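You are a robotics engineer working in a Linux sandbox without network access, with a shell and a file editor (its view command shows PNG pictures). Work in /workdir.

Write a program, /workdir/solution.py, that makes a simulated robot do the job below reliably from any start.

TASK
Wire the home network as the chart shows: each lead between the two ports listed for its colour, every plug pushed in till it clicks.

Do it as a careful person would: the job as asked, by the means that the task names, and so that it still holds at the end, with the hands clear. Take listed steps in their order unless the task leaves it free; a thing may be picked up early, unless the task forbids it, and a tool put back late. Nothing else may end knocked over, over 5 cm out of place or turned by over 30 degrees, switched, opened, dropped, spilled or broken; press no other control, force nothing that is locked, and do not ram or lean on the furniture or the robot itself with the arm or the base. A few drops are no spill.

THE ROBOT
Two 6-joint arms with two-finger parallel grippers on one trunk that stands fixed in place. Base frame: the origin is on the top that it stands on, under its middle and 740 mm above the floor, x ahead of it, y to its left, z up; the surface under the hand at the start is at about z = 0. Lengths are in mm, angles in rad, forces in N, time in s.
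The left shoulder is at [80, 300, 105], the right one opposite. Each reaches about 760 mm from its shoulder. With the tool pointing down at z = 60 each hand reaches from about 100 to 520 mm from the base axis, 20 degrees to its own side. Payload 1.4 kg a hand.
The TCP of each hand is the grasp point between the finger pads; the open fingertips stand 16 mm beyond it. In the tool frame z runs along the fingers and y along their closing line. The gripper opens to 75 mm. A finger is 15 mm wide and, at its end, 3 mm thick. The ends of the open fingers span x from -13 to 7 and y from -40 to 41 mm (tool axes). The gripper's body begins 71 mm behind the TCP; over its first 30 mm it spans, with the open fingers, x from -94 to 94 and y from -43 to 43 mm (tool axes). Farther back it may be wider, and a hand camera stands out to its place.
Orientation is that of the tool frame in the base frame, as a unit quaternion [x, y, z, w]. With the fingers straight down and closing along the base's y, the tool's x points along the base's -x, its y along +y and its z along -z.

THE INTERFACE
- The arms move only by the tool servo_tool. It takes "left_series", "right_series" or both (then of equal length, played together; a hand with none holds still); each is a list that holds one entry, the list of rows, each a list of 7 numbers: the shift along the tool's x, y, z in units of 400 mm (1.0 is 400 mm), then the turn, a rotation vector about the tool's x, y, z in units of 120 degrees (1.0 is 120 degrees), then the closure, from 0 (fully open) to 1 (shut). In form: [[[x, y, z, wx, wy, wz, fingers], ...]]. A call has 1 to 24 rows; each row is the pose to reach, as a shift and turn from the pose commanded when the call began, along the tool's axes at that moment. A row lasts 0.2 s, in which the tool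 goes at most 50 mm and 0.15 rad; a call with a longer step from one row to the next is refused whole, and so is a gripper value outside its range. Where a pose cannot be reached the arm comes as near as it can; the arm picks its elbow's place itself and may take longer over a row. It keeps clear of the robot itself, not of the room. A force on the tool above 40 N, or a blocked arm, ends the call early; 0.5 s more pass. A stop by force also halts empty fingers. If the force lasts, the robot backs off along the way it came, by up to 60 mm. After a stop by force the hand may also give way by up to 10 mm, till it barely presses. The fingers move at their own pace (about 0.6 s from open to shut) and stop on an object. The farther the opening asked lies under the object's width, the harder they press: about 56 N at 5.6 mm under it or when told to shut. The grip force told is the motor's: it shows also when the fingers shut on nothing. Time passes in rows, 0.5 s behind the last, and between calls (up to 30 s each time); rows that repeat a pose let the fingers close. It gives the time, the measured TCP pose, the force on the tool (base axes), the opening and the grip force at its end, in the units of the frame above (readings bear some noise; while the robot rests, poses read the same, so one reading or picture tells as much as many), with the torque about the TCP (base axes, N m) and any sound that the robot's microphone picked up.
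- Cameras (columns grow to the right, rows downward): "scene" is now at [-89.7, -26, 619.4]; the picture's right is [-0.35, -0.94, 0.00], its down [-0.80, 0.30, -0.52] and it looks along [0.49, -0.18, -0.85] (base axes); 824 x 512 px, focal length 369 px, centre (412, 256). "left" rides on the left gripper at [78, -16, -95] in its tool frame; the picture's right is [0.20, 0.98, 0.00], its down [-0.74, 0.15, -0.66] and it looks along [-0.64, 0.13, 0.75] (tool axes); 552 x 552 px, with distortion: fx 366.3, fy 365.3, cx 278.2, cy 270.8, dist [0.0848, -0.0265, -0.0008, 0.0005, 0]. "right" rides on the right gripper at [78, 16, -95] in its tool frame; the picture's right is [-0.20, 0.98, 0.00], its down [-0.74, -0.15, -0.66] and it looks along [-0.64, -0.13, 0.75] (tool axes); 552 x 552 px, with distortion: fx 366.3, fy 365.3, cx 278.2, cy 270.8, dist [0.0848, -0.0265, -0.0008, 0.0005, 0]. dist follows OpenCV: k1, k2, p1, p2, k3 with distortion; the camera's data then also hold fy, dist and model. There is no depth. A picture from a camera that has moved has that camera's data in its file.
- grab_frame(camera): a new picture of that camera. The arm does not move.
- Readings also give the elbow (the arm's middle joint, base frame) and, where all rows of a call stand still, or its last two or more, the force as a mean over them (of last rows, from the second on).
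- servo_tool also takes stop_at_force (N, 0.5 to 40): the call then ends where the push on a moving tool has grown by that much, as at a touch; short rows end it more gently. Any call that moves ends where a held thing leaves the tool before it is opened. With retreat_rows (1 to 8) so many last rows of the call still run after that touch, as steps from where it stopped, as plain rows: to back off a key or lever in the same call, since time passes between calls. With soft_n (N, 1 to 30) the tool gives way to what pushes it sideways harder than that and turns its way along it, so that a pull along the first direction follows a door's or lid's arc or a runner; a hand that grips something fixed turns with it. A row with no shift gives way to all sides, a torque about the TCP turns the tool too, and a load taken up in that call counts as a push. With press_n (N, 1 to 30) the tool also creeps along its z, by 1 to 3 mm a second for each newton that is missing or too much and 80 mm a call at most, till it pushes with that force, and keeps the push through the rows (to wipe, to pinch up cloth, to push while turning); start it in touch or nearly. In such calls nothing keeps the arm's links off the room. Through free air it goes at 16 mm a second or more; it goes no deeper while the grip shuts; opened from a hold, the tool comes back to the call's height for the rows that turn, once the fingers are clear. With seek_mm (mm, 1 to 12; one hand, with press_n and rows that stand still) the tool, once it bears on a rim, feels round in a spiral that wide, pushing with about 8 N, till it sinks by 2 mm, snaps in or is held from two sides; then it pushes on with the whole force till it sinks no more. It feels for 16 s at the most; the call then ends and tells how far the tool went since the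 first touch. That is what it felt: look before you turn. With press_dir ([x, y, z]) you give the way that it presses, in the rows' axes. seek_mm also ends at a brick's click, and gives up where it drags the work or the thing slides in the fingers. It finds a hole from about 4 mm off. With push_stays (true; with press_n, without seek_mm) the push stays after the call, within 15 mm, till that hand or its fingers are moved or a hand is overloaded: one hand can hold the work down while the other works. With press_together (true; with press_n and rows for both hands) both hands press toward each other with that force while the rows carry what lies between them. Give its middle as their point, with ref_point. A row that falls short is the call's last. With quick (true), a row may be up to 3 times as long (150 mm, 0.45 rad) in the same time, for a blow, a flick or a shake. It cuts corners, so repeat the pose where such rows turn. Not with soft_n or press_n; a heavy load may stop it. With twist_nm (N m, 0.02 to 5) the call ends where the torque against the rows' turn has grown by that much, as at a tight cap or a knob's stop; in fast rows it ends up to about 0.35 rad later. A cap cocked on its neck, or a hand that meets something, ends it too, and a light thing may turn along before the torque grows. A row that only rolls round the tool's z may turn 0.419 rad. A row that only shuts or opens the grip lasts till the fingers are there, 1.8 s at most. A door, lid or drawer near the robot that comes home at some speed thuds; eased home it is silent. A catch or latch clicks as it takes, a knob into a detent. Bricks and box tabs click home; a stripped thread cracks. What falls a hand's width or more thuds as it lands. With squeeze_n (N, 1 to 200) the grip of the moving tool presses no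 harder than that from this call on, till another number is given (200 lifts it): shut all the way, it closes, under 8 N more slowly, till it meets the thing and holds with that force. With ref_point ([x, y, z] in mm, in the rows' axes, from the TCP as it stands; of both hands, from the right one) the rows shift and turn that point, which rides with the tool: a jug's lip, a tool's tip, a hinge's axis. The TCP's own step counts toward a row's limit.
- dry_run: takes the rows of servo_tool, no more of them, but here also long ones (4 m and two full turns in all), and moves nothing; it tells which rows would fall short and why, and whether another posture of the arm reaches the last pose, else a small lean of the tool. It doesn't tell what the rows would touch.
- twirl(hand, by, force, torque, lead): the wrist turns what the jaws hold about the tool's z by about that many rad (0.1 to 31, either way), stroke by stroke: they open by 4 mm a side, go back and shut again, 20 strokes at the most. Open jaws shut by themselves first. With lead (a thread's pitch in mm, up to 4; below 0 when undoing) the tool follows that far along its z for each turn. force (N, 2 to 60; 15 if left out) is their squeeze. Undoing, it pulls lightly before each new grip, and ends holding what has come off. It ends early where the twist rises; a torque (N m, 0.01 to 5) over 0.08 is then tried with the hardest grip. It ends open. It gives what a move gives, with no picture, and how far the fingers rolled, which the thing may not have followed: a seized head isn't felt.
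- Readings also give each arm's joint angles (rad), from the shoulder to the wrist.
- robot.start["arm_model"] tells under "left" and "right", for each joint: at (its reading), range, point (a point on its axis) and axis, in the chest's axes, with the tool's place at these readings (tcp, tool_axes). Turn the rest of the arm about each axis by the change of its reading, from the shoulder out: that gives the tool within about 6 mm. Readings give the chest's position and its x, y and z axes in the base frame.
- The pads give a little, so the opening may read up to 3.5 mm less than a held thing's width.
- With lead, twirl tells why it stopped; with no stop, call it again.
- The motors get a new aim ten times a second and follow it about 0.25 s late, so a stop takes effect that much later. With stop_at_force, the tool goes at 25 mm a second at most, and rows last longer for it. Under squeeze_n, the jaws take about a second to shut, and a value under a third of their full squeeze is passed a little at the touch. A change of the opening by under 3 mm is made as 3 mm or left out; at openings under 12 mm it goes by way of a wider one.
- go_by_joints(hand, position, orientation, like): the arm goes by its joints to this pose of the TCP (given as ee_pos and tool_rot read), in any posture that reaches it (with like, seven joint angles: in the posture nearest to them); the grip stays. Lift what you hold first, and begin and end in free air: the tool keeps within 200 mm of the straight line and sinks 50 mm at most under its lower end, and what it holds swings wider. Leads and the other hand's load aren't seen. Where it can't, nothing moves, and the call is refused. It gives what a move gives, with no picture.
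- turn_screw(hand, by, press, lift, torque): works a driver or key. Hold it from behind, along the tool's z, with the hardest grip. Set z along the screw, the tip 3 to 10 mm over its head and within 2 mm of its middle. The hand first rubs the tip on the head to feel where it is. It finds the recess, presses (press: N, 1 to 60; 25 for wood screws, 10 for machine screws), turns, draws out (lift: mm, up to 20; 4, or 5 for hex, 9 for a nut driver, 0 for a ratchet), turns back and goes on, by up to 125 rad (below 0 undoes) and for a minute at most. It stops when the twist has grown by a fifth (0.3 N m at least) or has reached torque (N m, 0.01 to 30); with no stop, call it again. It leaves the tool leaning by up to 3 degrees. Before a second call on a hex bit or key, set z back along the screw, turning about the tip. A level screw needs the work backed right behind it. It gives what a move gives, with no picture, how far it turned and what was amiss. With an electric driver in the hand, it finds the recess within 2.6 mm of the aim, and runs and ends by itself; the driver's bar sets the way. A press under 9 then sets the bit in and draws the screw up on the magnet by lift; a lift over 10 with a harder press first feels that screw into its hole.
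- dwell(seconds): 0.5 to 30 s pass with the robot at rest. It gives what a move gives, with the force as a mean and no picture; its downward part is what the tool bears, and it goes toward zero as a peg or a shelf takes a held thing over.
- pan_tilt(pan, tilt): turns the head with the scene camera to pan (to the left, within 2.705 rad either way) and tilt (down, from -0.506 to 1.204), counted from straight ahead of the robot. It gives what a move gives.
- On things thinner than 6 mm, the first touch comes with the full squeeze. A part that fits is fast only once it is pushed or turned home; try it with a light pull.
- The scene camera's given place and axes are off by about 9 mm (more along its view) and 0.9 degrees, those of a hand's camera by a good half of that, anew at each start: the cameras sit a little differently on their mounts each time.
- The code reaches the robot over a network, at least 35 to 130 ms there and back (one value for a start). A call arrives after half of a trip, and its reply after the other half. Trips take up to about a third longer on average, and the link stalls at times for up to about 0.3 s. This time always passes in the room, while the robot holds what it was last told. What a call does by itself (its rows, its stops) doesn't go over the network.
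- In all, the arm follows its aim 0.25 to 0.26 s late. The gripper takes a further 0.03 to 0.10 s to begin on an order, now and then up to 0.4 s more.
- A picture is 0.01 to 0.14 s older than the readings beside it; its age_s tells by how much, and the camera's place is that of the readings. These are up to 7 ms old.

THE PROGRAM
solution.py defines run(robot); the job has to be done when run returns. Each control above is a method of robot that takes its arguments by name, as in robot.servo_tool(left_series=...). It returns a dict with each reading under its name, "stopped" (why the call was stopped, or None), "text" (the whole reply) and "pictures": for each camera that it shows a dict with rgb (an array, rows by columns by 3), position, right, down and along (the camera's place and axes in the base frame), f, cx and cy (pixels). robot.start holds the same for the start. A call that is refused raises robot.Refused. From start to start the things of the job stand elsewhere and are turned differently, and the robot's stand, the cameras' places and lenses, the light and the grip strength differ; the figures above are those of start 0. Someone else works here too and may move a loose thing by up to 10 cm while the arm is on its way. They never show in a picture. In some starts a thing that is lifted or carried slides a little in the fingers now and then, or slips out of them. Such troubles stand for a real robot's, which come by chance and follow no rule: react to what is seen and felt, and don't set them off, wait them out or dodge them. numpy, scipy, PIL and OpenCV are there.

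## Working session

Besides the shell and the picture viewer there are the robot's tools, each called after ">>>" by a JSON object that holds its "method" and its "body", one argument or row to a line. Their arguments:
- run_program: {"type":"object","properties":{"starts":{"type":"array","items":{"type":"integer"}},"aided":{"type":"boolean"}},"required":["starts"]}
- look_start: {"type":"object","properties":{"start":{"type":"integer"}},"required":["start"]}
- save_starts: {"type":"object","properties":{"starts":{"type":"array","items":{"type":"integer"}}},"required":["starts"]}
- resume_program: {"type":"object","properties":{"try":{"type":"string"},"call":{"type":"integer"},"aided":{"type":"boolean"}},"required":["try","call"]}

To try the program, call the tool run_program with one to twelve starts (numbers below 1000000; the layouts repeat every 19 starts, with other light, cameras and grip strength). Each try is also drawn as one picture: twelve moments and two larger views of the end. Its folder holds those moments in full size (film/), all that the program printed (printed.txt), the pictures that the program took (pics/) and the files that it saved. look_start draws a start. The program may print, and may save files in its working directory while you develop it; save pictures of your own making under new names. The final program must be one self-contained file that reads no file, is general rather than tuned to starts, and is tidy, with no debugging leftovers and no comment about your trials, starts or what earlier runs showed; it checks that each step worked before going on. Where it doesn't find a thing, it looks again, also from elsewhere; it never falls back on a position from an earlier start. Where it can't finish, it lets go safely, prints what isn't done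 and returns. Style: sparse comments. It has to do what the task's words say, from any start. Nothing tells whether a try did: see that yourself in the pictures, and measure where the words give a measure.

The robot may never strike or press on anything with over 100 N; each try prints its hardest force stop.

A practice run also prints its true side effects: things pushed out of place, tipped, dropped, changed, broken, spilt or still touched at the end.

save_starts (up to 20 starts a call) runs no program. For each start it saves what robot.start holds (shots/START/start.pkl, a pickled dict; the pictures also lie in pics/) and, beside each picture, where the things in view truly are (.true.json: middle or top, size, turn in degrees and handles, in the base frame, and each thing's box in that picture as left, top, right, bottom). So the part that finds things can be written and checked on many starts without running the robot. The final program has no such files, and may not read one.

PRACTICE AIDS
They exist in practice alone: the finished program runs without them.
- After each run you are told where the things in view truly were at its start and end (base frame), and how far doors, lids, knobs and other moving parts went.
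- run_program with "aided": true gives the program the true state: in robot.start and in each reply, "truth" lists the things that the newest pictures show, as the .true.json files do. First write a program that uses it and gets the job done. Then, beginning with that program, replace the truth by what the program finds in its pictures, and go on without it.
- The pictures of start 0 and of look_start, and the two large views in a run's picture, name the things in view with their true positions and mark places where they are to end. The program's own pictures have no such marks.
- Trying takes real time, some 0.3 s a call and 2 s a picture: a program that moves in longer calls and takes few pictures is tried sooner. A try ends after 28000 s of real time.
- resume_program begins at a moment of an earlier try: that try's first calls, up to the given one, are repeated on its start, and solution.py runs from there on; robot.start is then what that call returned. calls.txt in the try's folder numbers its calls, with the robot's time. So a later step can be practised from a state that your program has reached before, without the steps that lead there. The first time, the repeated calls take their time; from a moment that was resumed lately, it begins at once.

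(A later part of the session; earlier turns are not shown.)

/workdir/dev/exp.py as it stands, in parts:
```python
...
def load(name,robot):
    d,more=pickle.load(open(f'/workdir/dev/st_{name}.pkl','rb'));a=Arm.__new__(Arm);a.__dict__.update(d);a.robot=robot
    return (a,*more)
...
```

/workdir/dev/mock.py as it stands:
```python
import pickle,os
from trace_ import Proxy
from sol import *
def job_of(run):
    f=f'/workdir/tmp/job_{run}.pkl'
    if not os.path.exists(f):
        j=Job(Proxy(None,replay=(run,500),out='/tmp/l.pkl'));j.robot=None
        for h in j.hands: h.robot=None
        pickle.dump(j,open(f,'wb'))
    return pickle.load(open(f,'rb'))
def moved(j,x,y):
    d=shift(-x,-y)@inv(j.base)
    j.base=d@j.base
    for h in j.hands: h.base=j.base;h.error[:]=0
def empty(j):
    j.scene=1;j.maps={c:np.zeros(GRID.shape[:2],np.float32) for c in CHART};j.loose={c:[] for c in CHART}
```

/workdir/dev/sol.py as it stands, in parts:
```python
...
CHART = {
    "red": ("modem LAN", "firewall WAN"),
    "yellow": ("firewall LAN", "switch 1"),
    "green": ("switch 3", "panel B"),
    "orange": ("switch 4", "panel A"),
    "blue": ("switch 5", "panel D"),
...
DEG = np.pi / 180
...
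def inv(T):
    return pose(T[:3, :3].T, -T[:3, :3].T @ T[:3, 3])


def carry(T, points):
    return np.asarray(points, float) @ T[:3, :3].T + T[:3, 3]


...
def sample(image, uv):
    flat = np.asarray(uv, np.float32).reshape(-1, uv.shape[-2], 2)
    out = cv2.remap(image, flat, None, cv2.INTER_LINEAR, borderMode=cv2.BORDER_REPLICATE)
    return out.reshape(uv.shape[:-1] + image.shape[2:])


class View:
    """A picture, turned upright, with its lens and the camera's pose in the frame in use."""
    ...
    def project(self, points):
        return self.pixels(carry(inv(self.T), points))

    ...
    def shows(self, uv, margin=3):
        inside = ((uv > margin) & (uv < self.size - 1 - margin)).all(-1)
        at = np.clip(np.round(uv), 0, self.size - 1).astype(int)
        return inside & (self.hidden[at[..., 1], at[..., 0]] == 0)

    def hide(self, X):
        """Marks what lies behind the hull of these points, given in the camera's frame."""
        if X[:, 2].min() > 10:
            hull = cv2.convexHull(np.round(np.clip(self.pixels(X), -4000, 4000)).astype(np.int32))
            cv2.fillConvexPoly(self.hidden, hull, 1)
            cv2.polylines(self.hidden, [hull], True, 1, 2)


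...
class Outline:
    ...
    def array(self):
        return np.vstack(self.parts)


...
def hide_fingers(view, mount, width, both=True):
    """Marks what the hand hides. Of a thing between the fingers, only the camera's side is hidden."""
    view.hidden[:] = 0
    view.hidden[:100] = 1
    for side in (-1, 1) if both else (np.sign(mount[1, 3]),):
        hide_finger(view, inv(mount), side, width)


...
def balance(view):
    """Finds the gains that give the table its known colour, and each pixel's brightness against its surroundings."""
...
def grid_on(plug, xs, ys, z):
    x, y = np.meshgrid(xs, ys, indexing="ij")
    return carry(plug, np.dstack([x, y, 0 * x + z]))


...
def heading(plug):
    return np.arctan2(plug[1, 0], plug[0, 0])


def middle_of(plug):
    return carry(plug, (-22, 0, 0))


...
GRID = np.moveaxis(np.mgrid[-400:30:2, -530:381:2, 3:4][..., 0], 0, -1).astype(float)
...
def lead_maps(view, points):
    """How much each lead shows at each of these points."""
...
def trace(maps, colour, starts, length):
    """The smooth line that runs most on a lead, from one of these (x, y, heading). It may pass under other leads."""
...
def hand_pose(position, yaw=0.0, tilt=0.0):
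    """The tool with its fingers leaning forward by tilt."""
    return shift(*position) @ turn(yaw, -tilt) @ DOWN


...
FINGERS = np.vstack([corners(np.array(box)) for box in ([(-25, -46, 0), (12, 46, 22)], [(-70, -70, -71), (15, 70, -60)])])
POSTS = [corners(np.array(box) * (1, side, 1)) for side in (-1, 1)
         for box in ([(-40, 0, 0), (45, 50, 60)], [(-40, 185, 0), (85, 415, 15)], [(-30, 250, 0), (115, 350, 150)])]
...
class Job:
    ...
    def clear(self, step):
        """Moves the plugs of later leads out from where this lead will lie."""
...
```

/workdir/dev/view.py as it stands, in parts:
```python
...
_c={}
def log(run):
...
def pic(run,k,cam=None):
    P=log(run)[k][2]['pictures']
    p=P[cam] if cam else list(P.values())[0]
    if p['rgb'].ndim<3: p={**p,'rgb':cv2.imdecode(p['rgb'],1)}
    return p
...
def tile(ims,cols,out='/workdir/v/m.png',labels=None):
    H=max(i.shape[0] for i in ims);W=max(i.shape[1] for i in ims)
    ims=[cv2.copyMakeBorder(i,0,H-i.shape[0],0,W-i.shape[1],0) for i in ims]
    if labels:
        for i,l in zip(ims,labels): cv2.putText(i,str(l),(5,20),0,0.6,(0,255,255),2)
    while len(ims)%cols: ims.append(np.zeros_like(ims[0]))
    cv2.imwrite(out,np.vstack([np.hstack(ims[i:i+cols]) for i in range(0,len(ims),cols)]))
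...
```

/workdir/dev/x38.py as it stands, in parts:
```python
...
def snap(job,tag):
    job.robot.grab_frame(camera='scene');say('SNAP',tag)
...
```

```bash
cd /workdir/dev && cat > an58.py <<'EOF'
# collects scene and hand pictures of searches for black: /tmp/black_NNN.pkl
from view import *
import view as V
out=[]
for d in sorted(glob.glob(f'/workdir/runs/{sys.argv[1]}_*')):
    run=d.split('/')[-1];L=log(run);head=next(e[2]['T'] for e in L if e[0]=='note' and isinstance(e[1],str))
    ports={};cur=None;spans=[];snap=[]
    for l in open(d+'/trace.txt'):
        w=l.split()
        if w[2]=='pick' and w[3] in 'LR': col=w[4]
        if w[2]=='rock' and 'snap' in l: snap.append((int(w[0]),' '.join(w[4:6]),col))
        if w[2]=='locate' and w[3]=='black': cur=int(w[0])
        if w[2]=='locate' and w[3]=='->' and cur: spans.append((cur,int(w[0]),l.split('->')[1].strip()));cur=None
    for a,b,res in spans:
        ks=[k for k in range(b) if L[k][0]=='grab_frame' and L[k][1]['camera']=='scene'][-1]
        hands=[(L[k][1],list(L[L[k][1]][2]['pictures'].values())[0],L[k][2]) for k in range(a,b) if L[k][0]=='note' and not isinstance(L[k][1],str)]
        if hands: out.append(dict(run=run,k=ks,head=head,scene=L[ks][2]['pictures']['scene'],hands=hands,res=res,plugged={p:c for k,p,c in snap if k<a}))
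    V._c.clear()
pickle.dump(out,open(f'/tmp/black_{sys.argv[1]}.pkl','wb'))
print([(o['run'][9:],o['k'],len(o['hands']),o['res'].count('<'),sum('USB' in p for p in o['plugged'])) for o in out])
EOF
python3 an58.py 047; cat > an59.py <<'EOF'
from view import *
from sol import *
S=pickle.load(open('/tmp/black_047.pkl','rb'))
def scene(o):
    p=o['scene'];v=View({**p,'rgb':cv2.imdecode(p['rgb'],1)});v.T=o['head'];base=v.T@inv(v.told)
    balance(v);maps=lead_maps(v,GRID)
    for post in POSTS: v.hide(carry(inv(v.told),post))
    for s in(-1,1): v.hide(carry(inv(v.T)@hand_pose((*carry(base,(300,345*s,0))[:2],150),0,12*DEG),FINGERS))
    maps['black']*=v.shows(v.project(GRID));return v,maps
if __name__=='__main__':
  ims=[];lab=[]
  for o in S:
    if f"{o['run'][9:]}:{o['k']}" not in sys.argv: continue
    v,maps=scene(o)
    im=np.uint8(np.clip(sample(v.rgb,v.project(GRID)),0,255))[...,::-1].copy()
    ims+=[np.ascontiguousarray(i[::-1,::-1][:,180:]) for i in(im,np.uint8(255*np.dstack([maps['black']]*3)))];lab+=[f"{o['run'][9:]}:{o['k']}",'']
  tile(ims,4,labels=lab)
EOF
python3 an59.py 118:1025 120:908 128:906 115:1063 122:894 122:885 120:1367
```

```text
[('114', 782, 1, 2, 0), ('114', 859, 6, 1, 1), ('115', 1001, 1, 2, 0), ('115', 1064, 1, 2, 0), ('115', 1173, 8, 1, 1), ('117', 921, 1, 2, 0), ('117', 988, 1, 1, 1), ('118', 862, 4, 2, 0), ('118', 934, 1, 2, 0), ('118', 1025, 5, 0, 0), ('118', 1178, 10, 0, 0), ('118', 1452, 16, 0, 0), ('118', 2626, 2, 2, 0), ('118', 2780, 1, 2, 0), ('118', 2807, 2, 2, 0), ('118', 2891, 1, 2, 0), ('118', 3062, 8, 1, 1), ('118', 3396, 7, 1, 1), ('118', 3585, 7, 1, 1), ('119', 686, 1, 2, 0), ('119', 821, 8, 1, 1), ('120', 908, 14, 2, 0), ('120', 1169, 1, 2, 0), ('120', 1257, 1, 2, 0), ('120', 1307, 1, 2, 0), ('120', 1458, 14, 2, 0), ('120',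 1854, 14, 2, 0), ('120', 2131, 1, 2, 0), ('120', 2319, 14, 1, 0), ('120', 2852, 1, 2, 0), ('120', 2977, 1, 1, 1), ('120', 3140, 4, 1, 1), ('120', 3238, 1, 1, 1), ('120', 3298, 7, 1, 1), ('121', 1082, 1, 2, 0), ('121', 1205, 7, 1, 1), ('122', 782, 2, 2, 0), ('122', 907, 3, 0, 1), ('122', 1099, 6, 1, 1), ('122', 1266, 1, 1, 1), ('122', 1307, 1, 1, 1), ('122', 1361, 3, 0, 1), ('122', 1394, 1, 1, 1), ('125', 1047, 3, 2, 0), ('125', 1158, 2, 2, 0), ('125', 1329, 5, 2, 0), ('125', 1549, 1, 2, 0), ('125', 1718, 2, 2, 0), ('125', 1786, 2, 2, 0), ('125', 1983, 3, 2, 0), ('125', 2164, 1, 2, 0), ('125', 2222, 1, 1, 1), ('125', 2343, 1, 1, 1), ('126', 1054, 1, 2, 0), ('126', 1127, 8, 1, 1), ('128', 826, 1, 2, 0), ('128', 906, 7, 1, 1), ('128', 1105, 8, 1, 1), ('128', 1346, 7, 1, 1), ('128', 1575, 8, 1, 1), ('129', 1274, 1, 2, 0), ('129', 1373, 9, 1, 1)]
```

View /workdir/v/m.png

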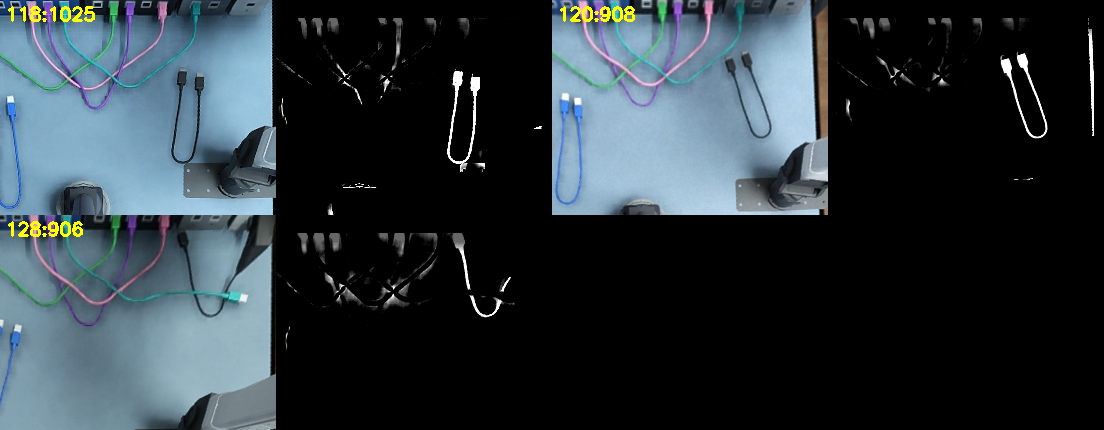

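```bash
cd /workdir/dev && cat > an60.py <<'EOF'
from mock import *
for run in '045_start104','047_start119':
  j=job_of(run)
  for c in CHART:
    P=[s.plug for s in j.loose[c] if s.score>0.5][:2]
    if len(P)<2: continue
    line=trace(j.maps,c,np.array([(*carry(P[0],(-45,y,0))[:2],heading(P[0])+np.pi) for y in(-4,-2,0,2,4)]),520)
    d=np.linalg.norm(line-middle_of(P[1]),axis=1);print(c,45+d.argmin()*6+22,round(d.min()),end='; ')
  print()
EOF
python3 an60.py; grep -n "leg_length\|cord_length" ../src/*.py | cut -c1-190
```

```text
red 403 7; yellow 67 46; green 463 2; orange 463 7; blue 457 8; pink 463 10; purple 463 5; teal 493 6; 
red 403 8; yellow 403 7; green 463 7; orange 463 7; blue 463 4; pink 463 4; purple 469 3; black 535 2; 
../src/e_cords.py:12:def leg_length(colour):
../src/h_task.py:26:def cord_length(colour):
../src/h_task.py:39:    depth = 44 + cord_length(colour) / 2 - 0.0045 * half ** 2
../src/h_task.py:160:            return trace_loose(self.maps, colour, 2 * leg_length(colour) + 15)
../src/h_task.py:165:        return trace(self.maps, colour, np.array(starts), 2 * leg_length(colour) - 45)
../src/h_task.py:261:                slack &= np.linalg.norm(GRID - 110 * wish[:3, 0] - (-40, PORTS[port], 0), axis=-1) < cord_length(colour) - 100
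../src/h_task.py:273:            bend = lying(colour, 5 - leg_length(colour), PORTS[port] + 30 * side)
../src/h_task.py:274:            return [bend @ turn(side * a * DEG) @ shift(leg_length(colour) - 15) for a in (85, 100, 70, 55, 115, 40)], 0.0
../src/h_task.py:317:            beyond = 2 * leg_length(colour) - 45 - STEP * len(line)
../src/h_task.py:324:            if not (2 <= k < len(line) - 2 and 60 < reach[k] < leg_length(colour) - 30 and line[k, 0] < -65):
../src/h_task.py:342:            plug = shift(*-max(np.linalg.norm(way) + grip - cord_length(colour), 0) * unit(way)) @ plug
../src/h_task.py:436:            taut = sum(max(np.linalg.norm(carry(plug, tail) - anchor) + 170 - cord_length(colour), 0) for anchor in anchors)
```

```bash
cd /workdir && grep -h " crossed" runs/04*/trace.txt | head; for s in 117 121 126 129; do echo == $s; python3 dev/su.py 047_start$s 0 60 | grep -E '!!|FETCH|STATION' | cut -c1-230; done; python3 dev/su.py 047_start126 0 60 | grep -E "ora" | cut -c1-200
```

```text
 913  435   crossed green <-143.1 -164.9 9.7 | -3 2 -9> <-143.7 -272.9 3.1 | -72 -2 2> -> True 
1412  830   crossed green <-218.3 -150.4 7.1 | -31 -7 0> <-290.9 -282.5 3.3 | -106 -1 2> -> True 
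2243 1372   crossed green <-124.8 -200.7 6.0 | -13 0 0> <-292.1 -221.5 3.6 | -158 0 5> -> True 
1489  742   crossed black <-117.4 -252.0 1.8 | -62 1 -1> <-171.2 -195.9 3.2 | -117 12 -2> -> True 
== 117
608 green L <-170 -35 6|79 -2> light h-25 l0.2 w13.8 l0.5 LEAN<-92 0 6|55 0> BEAR13.8 held<34 0 15|0 -15> STATION<-185 -155 110|-103 -30> SPIN00 w11.1 w13.5 STUDY l4.0 l4.0 > sw3*
1200 blue R <-177 9 16|0 -9> w13.8@4 > paD,,.,,.,,.,,.,,.,,.,,.,,., !!plug_in:missed its port lay<-184 44 6|0 0> short:paD=inf
1588 orange R <-159 68 5|5 -4> at1 room2.1 l0.5 w13.8 l0.4 STUDY l0.3 l0.3 STATION<-185 70 110|104 -30> SPIN10 w11.1 w11.3 SPIN10 w13.2 w13.5 STUDY l1.1 l2.2 > paA*
== 121
343 purple R <-9 -102 9|4 -4> !!fingers:no room for fing
351 purple R <-9 -102 9|4 -4> !!fingers:no room for fing
356 purple FETCH <-9 -102 9|4 -4> w4.0 lay<-88 -264 6|-55 0>
386 purple R <-5 -145 6|-26 -3> room-0.8 L L L w0.0@13 w0.3@11 w0.9@11 w0.0@10 !!pick:grip missed
1098 black R <-6 -369 2|20 0> L L L w0.0@15 w15.5@7 > baUSB,,,.,,.,,., STOP. push !!push_home:arm was stopped MEND baUSB push*
1379 blue R <-155 -1 6|-18 -2> room-1.2 l0.1 w13.9 l0.6 STUDY l0.2 l0.7 STATION<-185 20 110|90 -30> SPIN10 w0.0 w0.0 STOP w0.0 !!spin:arm was stopped !!turn_over:arm was stopped lay<-172 -28 6|0 0>
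1605 orange R <-116 48 5|-29 -2> h22 at-1 room-0.5 w14.3 > paA,,.,,.,... push !!push_home:slipped short:paA=inf
1721 orange FETCH <-11 -184 4|-27 9> w4.0@3 lay<-164 68 6|0 0>
2275 red L <-103 -33 4|-92 3> room-1.3 COV w13.6@11 STOP !!plug_end:slipped
2323 red L <-104 -16 3|-86 5> h22 room-2.0 COV w13.6@5 > fiWAN !!plug_in:has shifted betw lay<-148 84 6|-85 0> MEND fiWAN push !!push_home:slipped
2395 red L <-146 88 3|-79 1> light l0.4 w13.9 l0.5 LEAN<-44 164 6|-40 0> BEAR13.6 l0.9 held<29 0 14|-0 -14> STUDY l1.1 l1.0 STATION<-115 145 110|-76 -30> SPIN00 w10.8 w13.6 STUDY l4.0 l4.0 > fiWAN*
== 126
573 green L <-178 -35 6|84 -1> light h-25 l0.3 w13.7 l0.5 LEAN<-92 -16 6|55 0> BEAR13.7 held<35 0 15|0 -14> STATION<-185 -205 110|-103 -30> SPIN00 w11.0 w13.7 STUDY l3.8 l4.0 > sw3.*
733 pink R <-113 -214 5|-35 -0> room-0.8 w16.0 BEAR16.0 w16.7@9 BEAR16.7 w16.3@5 BEAR16.3 w17.1@4 BEAR17.1 STATION<-185 -55 110|90 -30> SPIN01 w10.6 STOP !!take_back:arm was stopped
812 pink R <-64 -129 5|26 -1> h22 room-1.7 COV L w13.7 > paE,, !!plug_in:missed its port lay<-140 -272 6|-70 0> short:paE=inf
1669 blue R <1 -281 7|-36 1> !!fingers:no room for fing
1686 blue R <1 -281 7|-36 1> !!fingers:no room for fing
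1702 blue FETCH <1 -281 7|-36 1> w3.0 lay<-232 -48 6|100 0>
1794 orange L <-27 58 6|-22 -3> !!fingers:no room for fing
1802 orange L <-27 58 6|-22 -3> !!fingers:no room for fing
1809 orange FETCH <-27 58 6|-22 -3> w3.8 lay<-164 68 6|0 0>
1986 orange L <-162 63 4|-9 -1> COV l0.8 w11.8 STATION<-185 -5 110|-76 -30> SPIN01 w11.0 w13.7 STUDY l1.6 l0.9 > paA*
2084 orange L <-100 -37 4|78 5> h-22 at6 shallow COV w14.8@8 BEAR13.7 > sw4,, !!plug_in:missed its port lay<-140 60 6|70 0> short:sw4=inf
2161 orange L <-112 11 0|76 5> h-22 l0.1 w13.7 l0.9 STUDY l0.3 l0.2 STATION<-185 -155 110|-90 -30> SPIN10 w11.0 w11.4 SPIN10 w12.9 w13.3 STUDY l3.4 l3.6 > sw4*
== 129
501 green R <-73 -34 9|46 -5> l0.2 w13.8 l0.6 STUDY l0.4 l0.3 STATION<-150 -30 110|76 -30> SPIN10 w6.9 w11.2 SPIN10 w10.7 w13.4 STUDY l2.9 l2.8 > paB*
607 green R <-162 -55 0|126 1> COV w11.8 STATION<-115 -80 110|76 -30> SPIN01 w11.5 w13.4 STUDY l0.7 l0.9 SPIN10 w7.0 w11.2 SPIN10 w11.0 w13.4 STUDY l3.7 l3.6 > sw3*
789 pink R <-93 -187 5|-48 -2> at1 room-0.3 COV w17.1@6 BEAR17.3 w16.2@10 BEAR16.3 w17.0@8 BEAR15.0 > paE,, !!plug_in:missed its port lay<-184 -268 6|-85 0> short:paE=inf
881 pink R <-118 -229 3|-74 7> h22 at1 room0.7 w13.8 LEAN<-168 -284 6|-85 0> BEAR13.8 held<34 0 8|0 -6> > paE,,.,,.,,.,,,.,,.,... push !!push_home:slipped short:paE=inf
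1105 teal R <-175 -403 2|-101 -2> at12 w16.3 BEAR16.3 w13.9@12 > seLAN,,.,,.,,.,,.,,.,,.,,.,, !!plug_in:missed its port lay<-172 -300 6|-85 0> short:seLAN=inf
1794 orange L <-27 58 6|-22 -3> !!fingers:no room for fing
1802 orange L <-27 58 6|-22 -3> !!fingers:no room for fing
1809 orange FETCH <-27 58 6|-22 -3> w3.8 lay<-164 68 6|0 0>
1986 orange L <-162 63 4|-9 -1> COV l0.8 w11.8 STATION<-185 -5 110|-76 -30> SPIN01 w11.0 w13.7 STUDY l1.6 l0.9 > paA*
2084 orange L <-100 -37 4|78 5> h-22 at6 shallow COV w14.8@8 BEAR13.7 > sw4,, !!plug_in:missed its port lay<-140 60 6|70 0> short:sw4=inf
2161 orange L <-112 11 0|76 5> h-22 l0.1 w13.7 l0.9 STUDY l0.3 l0.2 STATION<-185 -155 110|-90 -30> SPIN10 w11.0 w11.4 SPIN10 w12.9 w13.3 STUDY l3.4 l3.6 > sw4*
```

```bash
cd /workdir && sed -n '/^def latch_up/,/^def [a-z_]*(/p' src/d_plugs.py; awk '$1>=1986 && $1<=2060 && /latch_up/{printf "%s:%s ",$1,$5}' runs/047_start126/trace.txt; echo; awk '$1>=2161 && $1<=2260 && /latch_up/{printf "%s:%s ",$1,$5}' runs/047_start126/trace.txt; echo;  awk '$1>=1588 && $1<=1700 && /latch_up/{printf "%s:%s ",$1,$5}' runs/047_start117/trace.txt
```

```text
def latch_up(view, plug):
    """Above 1 where a latch shows on top, as a bump in the body's front edge and as a short bar behind that."""
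    x, y = np.arange(-32, -5, 0.25), np.arange(-6, 6.1, 0.25)
    rgb = np.log(sample(view.rgb, view.project(grid_on(plug, x, y, NETWORK.rest))) + 20)
    light = rgb.max(-1)
    paling = gaussian_filter1d(gaussian_filter1d(rgb.min(-1) - light / 2, 2, axis=0, order=1), 2, axis=1)
    weight = np.maximum(paling, 0) ** 3 * (np.abs(x + 13) < 3.5)[:, None] + 1e-15
    front = x @ weight / weight.sum(0)
    ridge = (gaussian_filter1d(light, 2, axis=0) - gaussian_filter1d(light, 8, axis=0))[np.abs(x + 24.2) < 2.2]
    middles = np.array([-0.75, -0.25, 0.25, 0.75])[:, None]
    inner, outer = np.abs(y - middles) < 1.4, np.abs(np.abs(y - middles) - 3.7) < 0.7
    contrast = inner / inner.sum(1)[:, None] - outer / outer.sum(1)[:, None]
    return np.clip((contrast @ front).max() / 0.55, 0, 2) + min(np.abs(contrast @ ridge.T).max() / 0.07, 2)


def shortfall(view, colour, port):
2004:0.81 2013:2.13 2040:1.65 2044:0.89 
2172:0.14 2180:0.87 2187:0.29 2191:0.16 2229:3.43 2234:3.59 
1599:0.51 1607:0.37 1613:0.28 1617:0.31 1657:1.10 1661:2.21 
```

```bash
cd /workdir/dev && R=047 N=1 H=50 G=1 python3 hv.py 5 276 126:2040:2044:2187:2229:2234 117:1613:1617:1657:1661 129:680; cp ../v/m.png ../v/m1.png;  R=047 H=50 G=1 python3 hv.py 5 276 126:2040:2044 117:1657:1661; python3 -c "
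import cv2,numpy as np
cv2.imwrite('/workdir/v/m.png',np.vstack([cv2.imread('/workdir/v/m1.png'),cv2.imread('/workdir/v/m.png')]))"
```

```text
(no output)
```

View /workdir/v/m.png

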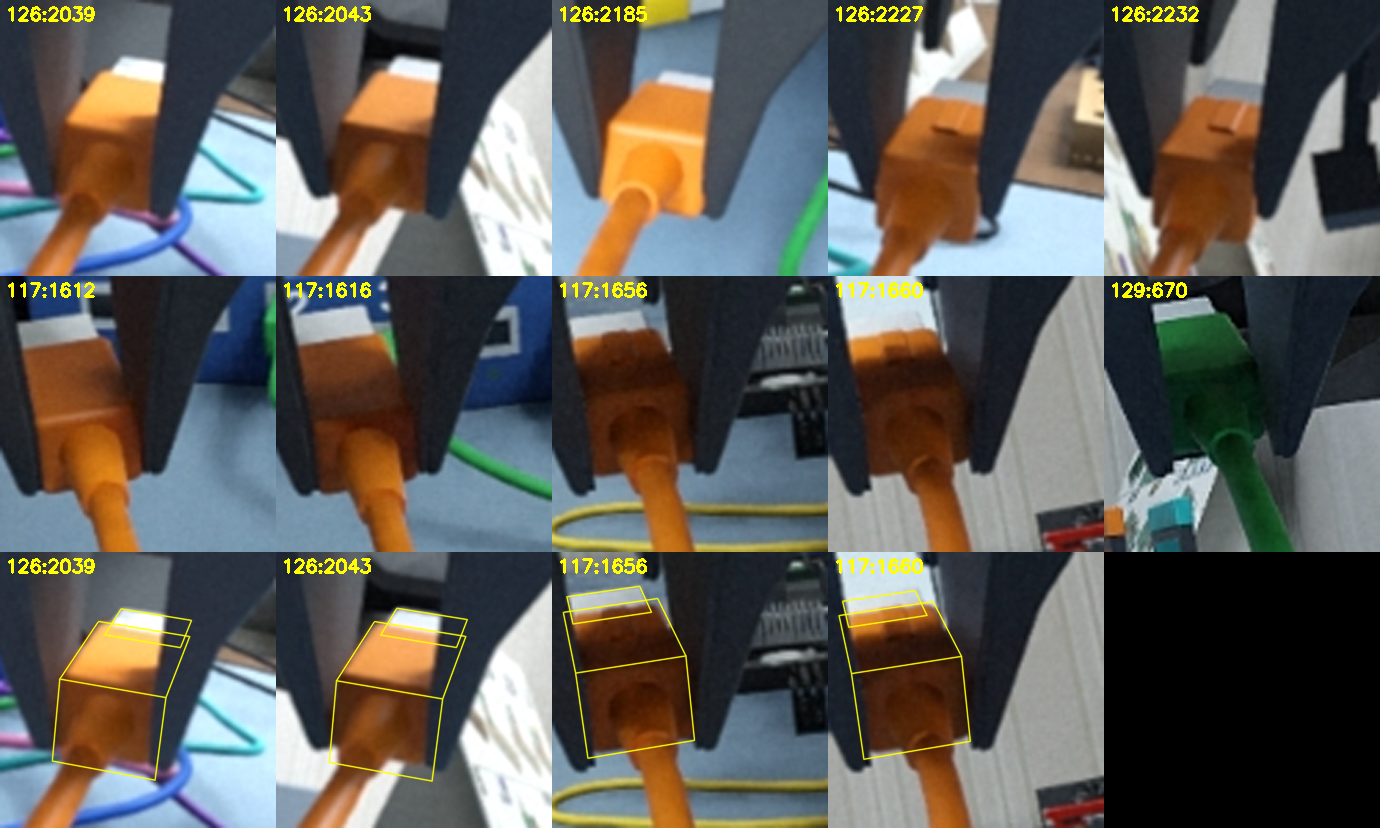

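```bash
cd /workdir/dev && cat > an61.py <<'EOF'
# patches of the top of held plugs with labels -> /tmp/latch.pkl
from view import *
import view as V
from sol import *
out=[]
x, y = np.arange(-32, -5, 0.25), np.arange(-6, 6.1, 0.25)
for d in sorted(glob.glob('/workdir/runs/04[4-9]_*')):
    run=d.split('/')[-1];L=log(run);eps=[];cur=None;w_=0;prev=''
    for l in open(d+'/trace.txt'):
        w=l.split()
        if w[2]=='pick' and w[3] in 'LR': col=w[4];cur=dict(col=col,items=[],spins=0);eps.append(cur)
        if w[2]=='spin' and w[3] in 'LR':
            if cur['items']: cur=dict(col=col,items=[],spins=0);eps.append(cur)
            cur['spins']+=abs(float(w[-1])-float(w[-2]))>1
        if w[2]=='shut': w_=float(w[-3])
        if w[2]=='latch_up' and prev=='refit' and col!='black' and 12.4<w_<14.6:
            k=int(w[0])
            if k<len(L) and L[k][0]=='plug':
                pk=L[k][1];F=[e[2] for e in L[k-1:k+1] if e[0]=='plug' and e[1]==pk]
                want=np.array(prevl.split('<')[1].split('|')[0].split(),float);f=min(F,key=lambda f:np.abs(f['P'][:3,3]-want).max())
                if L[pk][0]=='grab_frame':
                    v=View(pic(run,pk));v.T=f['T'];n=L[pk+1][2];hide_fingers(v,n['mount'],n['width']);uv=v.project(grid_on(f['P'],x,y,6))
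                    cur['items'].append(dict(run=run,k=k,s=float(w[4]),rgb=sample(v.rgb,uv),seen=v.shows(uv),col=col,side=n['side']))
        prev,prevl=w[2],l
    for a,b in zip(eps,eps[1:]+[None]):
        if not a['items']: continue
        m=np.mean([i['s'] for i in a['items']])
        inv_=b is not None and b['spins']==2 and b['items'] and np.mean([i['s'] for i in b['items']])>m
        out.append((a['items'],m,bool(inv_)))
    V._c.clear()
pickle.dump(out,open('/tmp/latch.pkl','wb'))
EOF
python3 an61.py; cat > an62.py <<'EOF'
from view import *
D=pickle.load(open('/tmp/latch.pkl','rb'));print(len(D),sum(d[2] for d in D))
ims=[];lab=[]
for n,(items,m,inv_) in sorted(enumerate(D),key=lambda d:d[1][1]):
    if m<2.0 or inv_:
        ims.append(cv2.resize(np.uint8(255*(np.clip(items[-1]['rgb'],0,255)/255)**.7)[::-1,:,::-1].copy(),(98,170)));lab.append(f"{n}{'i'*inv_} {m:.1f}")
tile(ims,14,labels=lab)
EOF
python3 an62.py
```

```text
624 18
```

View /workdir/v/m.png

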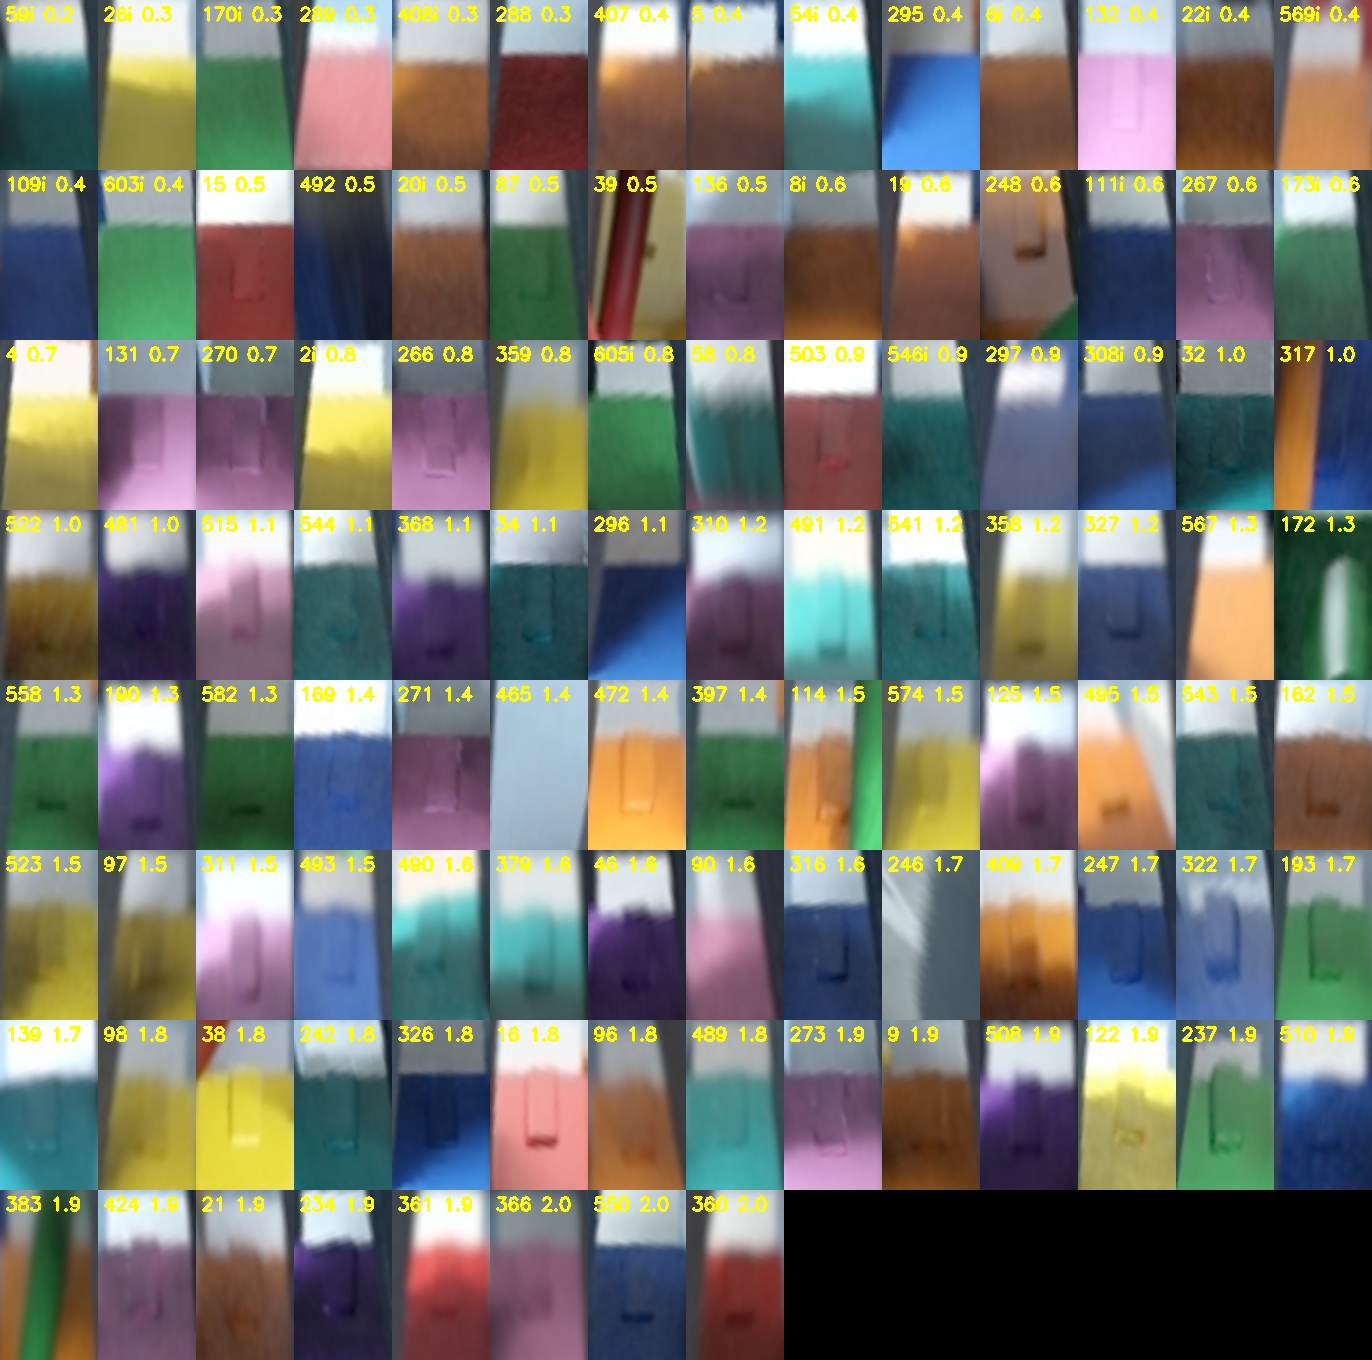

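```bash
cd /workdir/dev && cat > an63.py <<'EOF'
from view import *
from sol import *
D=pickle.load(open('/tmp/latch.pkl','rb'))
INV={289,288,407,5,295,19,4,297,296,567,90};BAD={492,39,248,58,317,172,465,246,383,359}
x, y = np.arange(-32, -5, 0.25), np.arange(-6, 6.1, 0.25)
def feats(rgb,o=3.2,w=0.6):
    rgb = np.log(rgb + 20)
    light = rgb.max(-1)
    paling = gaussian_filter1d(gaussian_filter1d(rgb.min(-1) - light / 2, 2, axis=0, order=1), 2, axis=1)
    weight = np.maximum(paling, 0) ** 3 * (np.abs(x + 13) < 3.5)[:, None] + 1e-15
    front = x @ weight / weight.sum(0)
    ridge = (gaussian_filter1d(light, 2, axis=0) - gaussian_filter1d(light, 8, axis=0))[np.abs(x + 24.2) < 2.2]
    middles = np.array([-0.75, -0.25, 0.25, 0.75])[:, None]
    B=[np.abs(y-middles-a)<b for a,b in((0,1.4),(-o,w),(o,w))];B=[b/b.sum(1)[:,None] for b in B]
    C=np.array([B[0]-B[1],B[0]-B[2]])
    bump=C@front;bar=C@ridge.T
    prof=rgb.mean(-1)[(x>-23)&(x<-15)].mean(0);ln=np.abs(gaussian_filter1d(prof,1.2)-gaussian_filter1d(prof,3))
    sides=[(ln*(np.abs(y-middles-a)<0.7)).max(1) for a in(-1.8,1.8)]
    return np.array([bump.mean(0).max(),bump.min(0).max(),np.abs(bar.mean(0)).max(),max(bar.min(0).max(),(-bar).min(0).max()),np.minimum(*sides).max(),np.maximum(*sides).max()])
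for o,w in (3.7,.7),(3.2,.6):
    E=[(n,np.array([feats(i['rgb'],o,w) for i in it]),iv or n in INV) for n,(it,m,iv) in enumerate(D) if n not in BAD]
    N=np.vstack([f for n,f,iv in E if iv]);P=np.vstack([f for n,f,iv in E if not iv])
    np.set_printoptions(precision=3,suppress=True)
    print(len(N),len(P));print('neg50',np.median(N,0),'\nneg90',np.percentile(N,90,0),'\nnegmx',N.max(0),'\npos03',np.percentile(P,3,0),'\npos10',np.percentile(P,10,0),'\npos50',np.median(P,0))
    for name,sc in ('old',{0:.55,2:.07}),('two',{1:.4,3:.05}),('two b',{1:.3,3:.05}),('two c',{1:.4,3:.035}),('three',{1:.4,3:.05,4:.02}),('mix',{1:.4,2:.07}):
        f=lambda F:sum(np.clip(F[:,k]/s,0,2) for k,s in sc.items())
        n=np.sort(f(N));print(name,n[-5:],'pos below max',(f(P)<n[-1]).sum(),'below 3rd',(f(P)<n[-3]).sum(),'below 1',(f(P)<1).sum())
EOF
python3 an63.py
```

```text
48 650
neg50 [0.117 0.024 0.02  0.014 0.005 0.012] 
neg90 [0.299 0.135 0.052 0.03  0.01  0.025] 
negmx [0.501 0.287 0.094 0.074 0.02  0.145] 
pos03 [ 0.004 -0.059  0.03   0.026  0.005  0.013] 
pos10 [0.382 0.211 0.046 0.037 0.007 0.019] 
pos50 [0.917 0.814 0.136 0.123 0.014 0.045]
old [1.161 1.279 1.342 1.637 1.65 ] pos below max 56 below 3rd 40 below 1 22
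two [0.912 1.039 1.049 1.176 1.476] pos below max 44 below 3rd 30 below 1 25
two b [1.03  1.049 1.176 1.278 1.476] pos below max 38 below 3rd 30 below 1 22
two c [1.176 1.245 1.498 1.68  2.   ] pos below max 49 below 3rd 33 below 1 13
three [1.411 1.412 1.44  1.729 1.783] pos below max 24 below 3rd 12 below 1 3
mix [0.967 1.01  1.055 1.082 1.342] pos below max 43 below 3rd 30 below 1 28
48 650
neg50 [0.085 0.009 0.018 0.012 0.005 0.012] 
neg90 [0.229 0.116 0.045 0.031 0.01  0.025] 
negmx [0.507 0.235 0.082 0.068 0.02  0.145] 
pos03 [-0.004 -0.061  0.03   0.024  0.005  0.013] 
pos10 [0.399 0.235 0.044 0.035 0.007 0.019] 
pos50 [0.905 0.813 0.135 0.121 0.014 0.045]
old [1.07  1.075 1.165 1.303 1.449] pos below max 45 below 3rd 35 below 1 22
two [0.691 0.849 0.972 1.075 1.361] pos below max 38 below 3rd 22 below 1 25
two b [0.791 0.972 1.045 1.075 1.361] pos below max 32 below 3rd 25 below 1 21
two c [0.961 0.987 1.388 1.536 1.945] pos below max 45 below 3rd 25 below 1 11
three [1.236 1.328 1.439 1.615 1.641] pos below max 19 below 3rd 10 below 1 2
mix [0.748 0.836 0.968 0.969 1.165] pos below max 39 below 3rd 25 below 1 26
```

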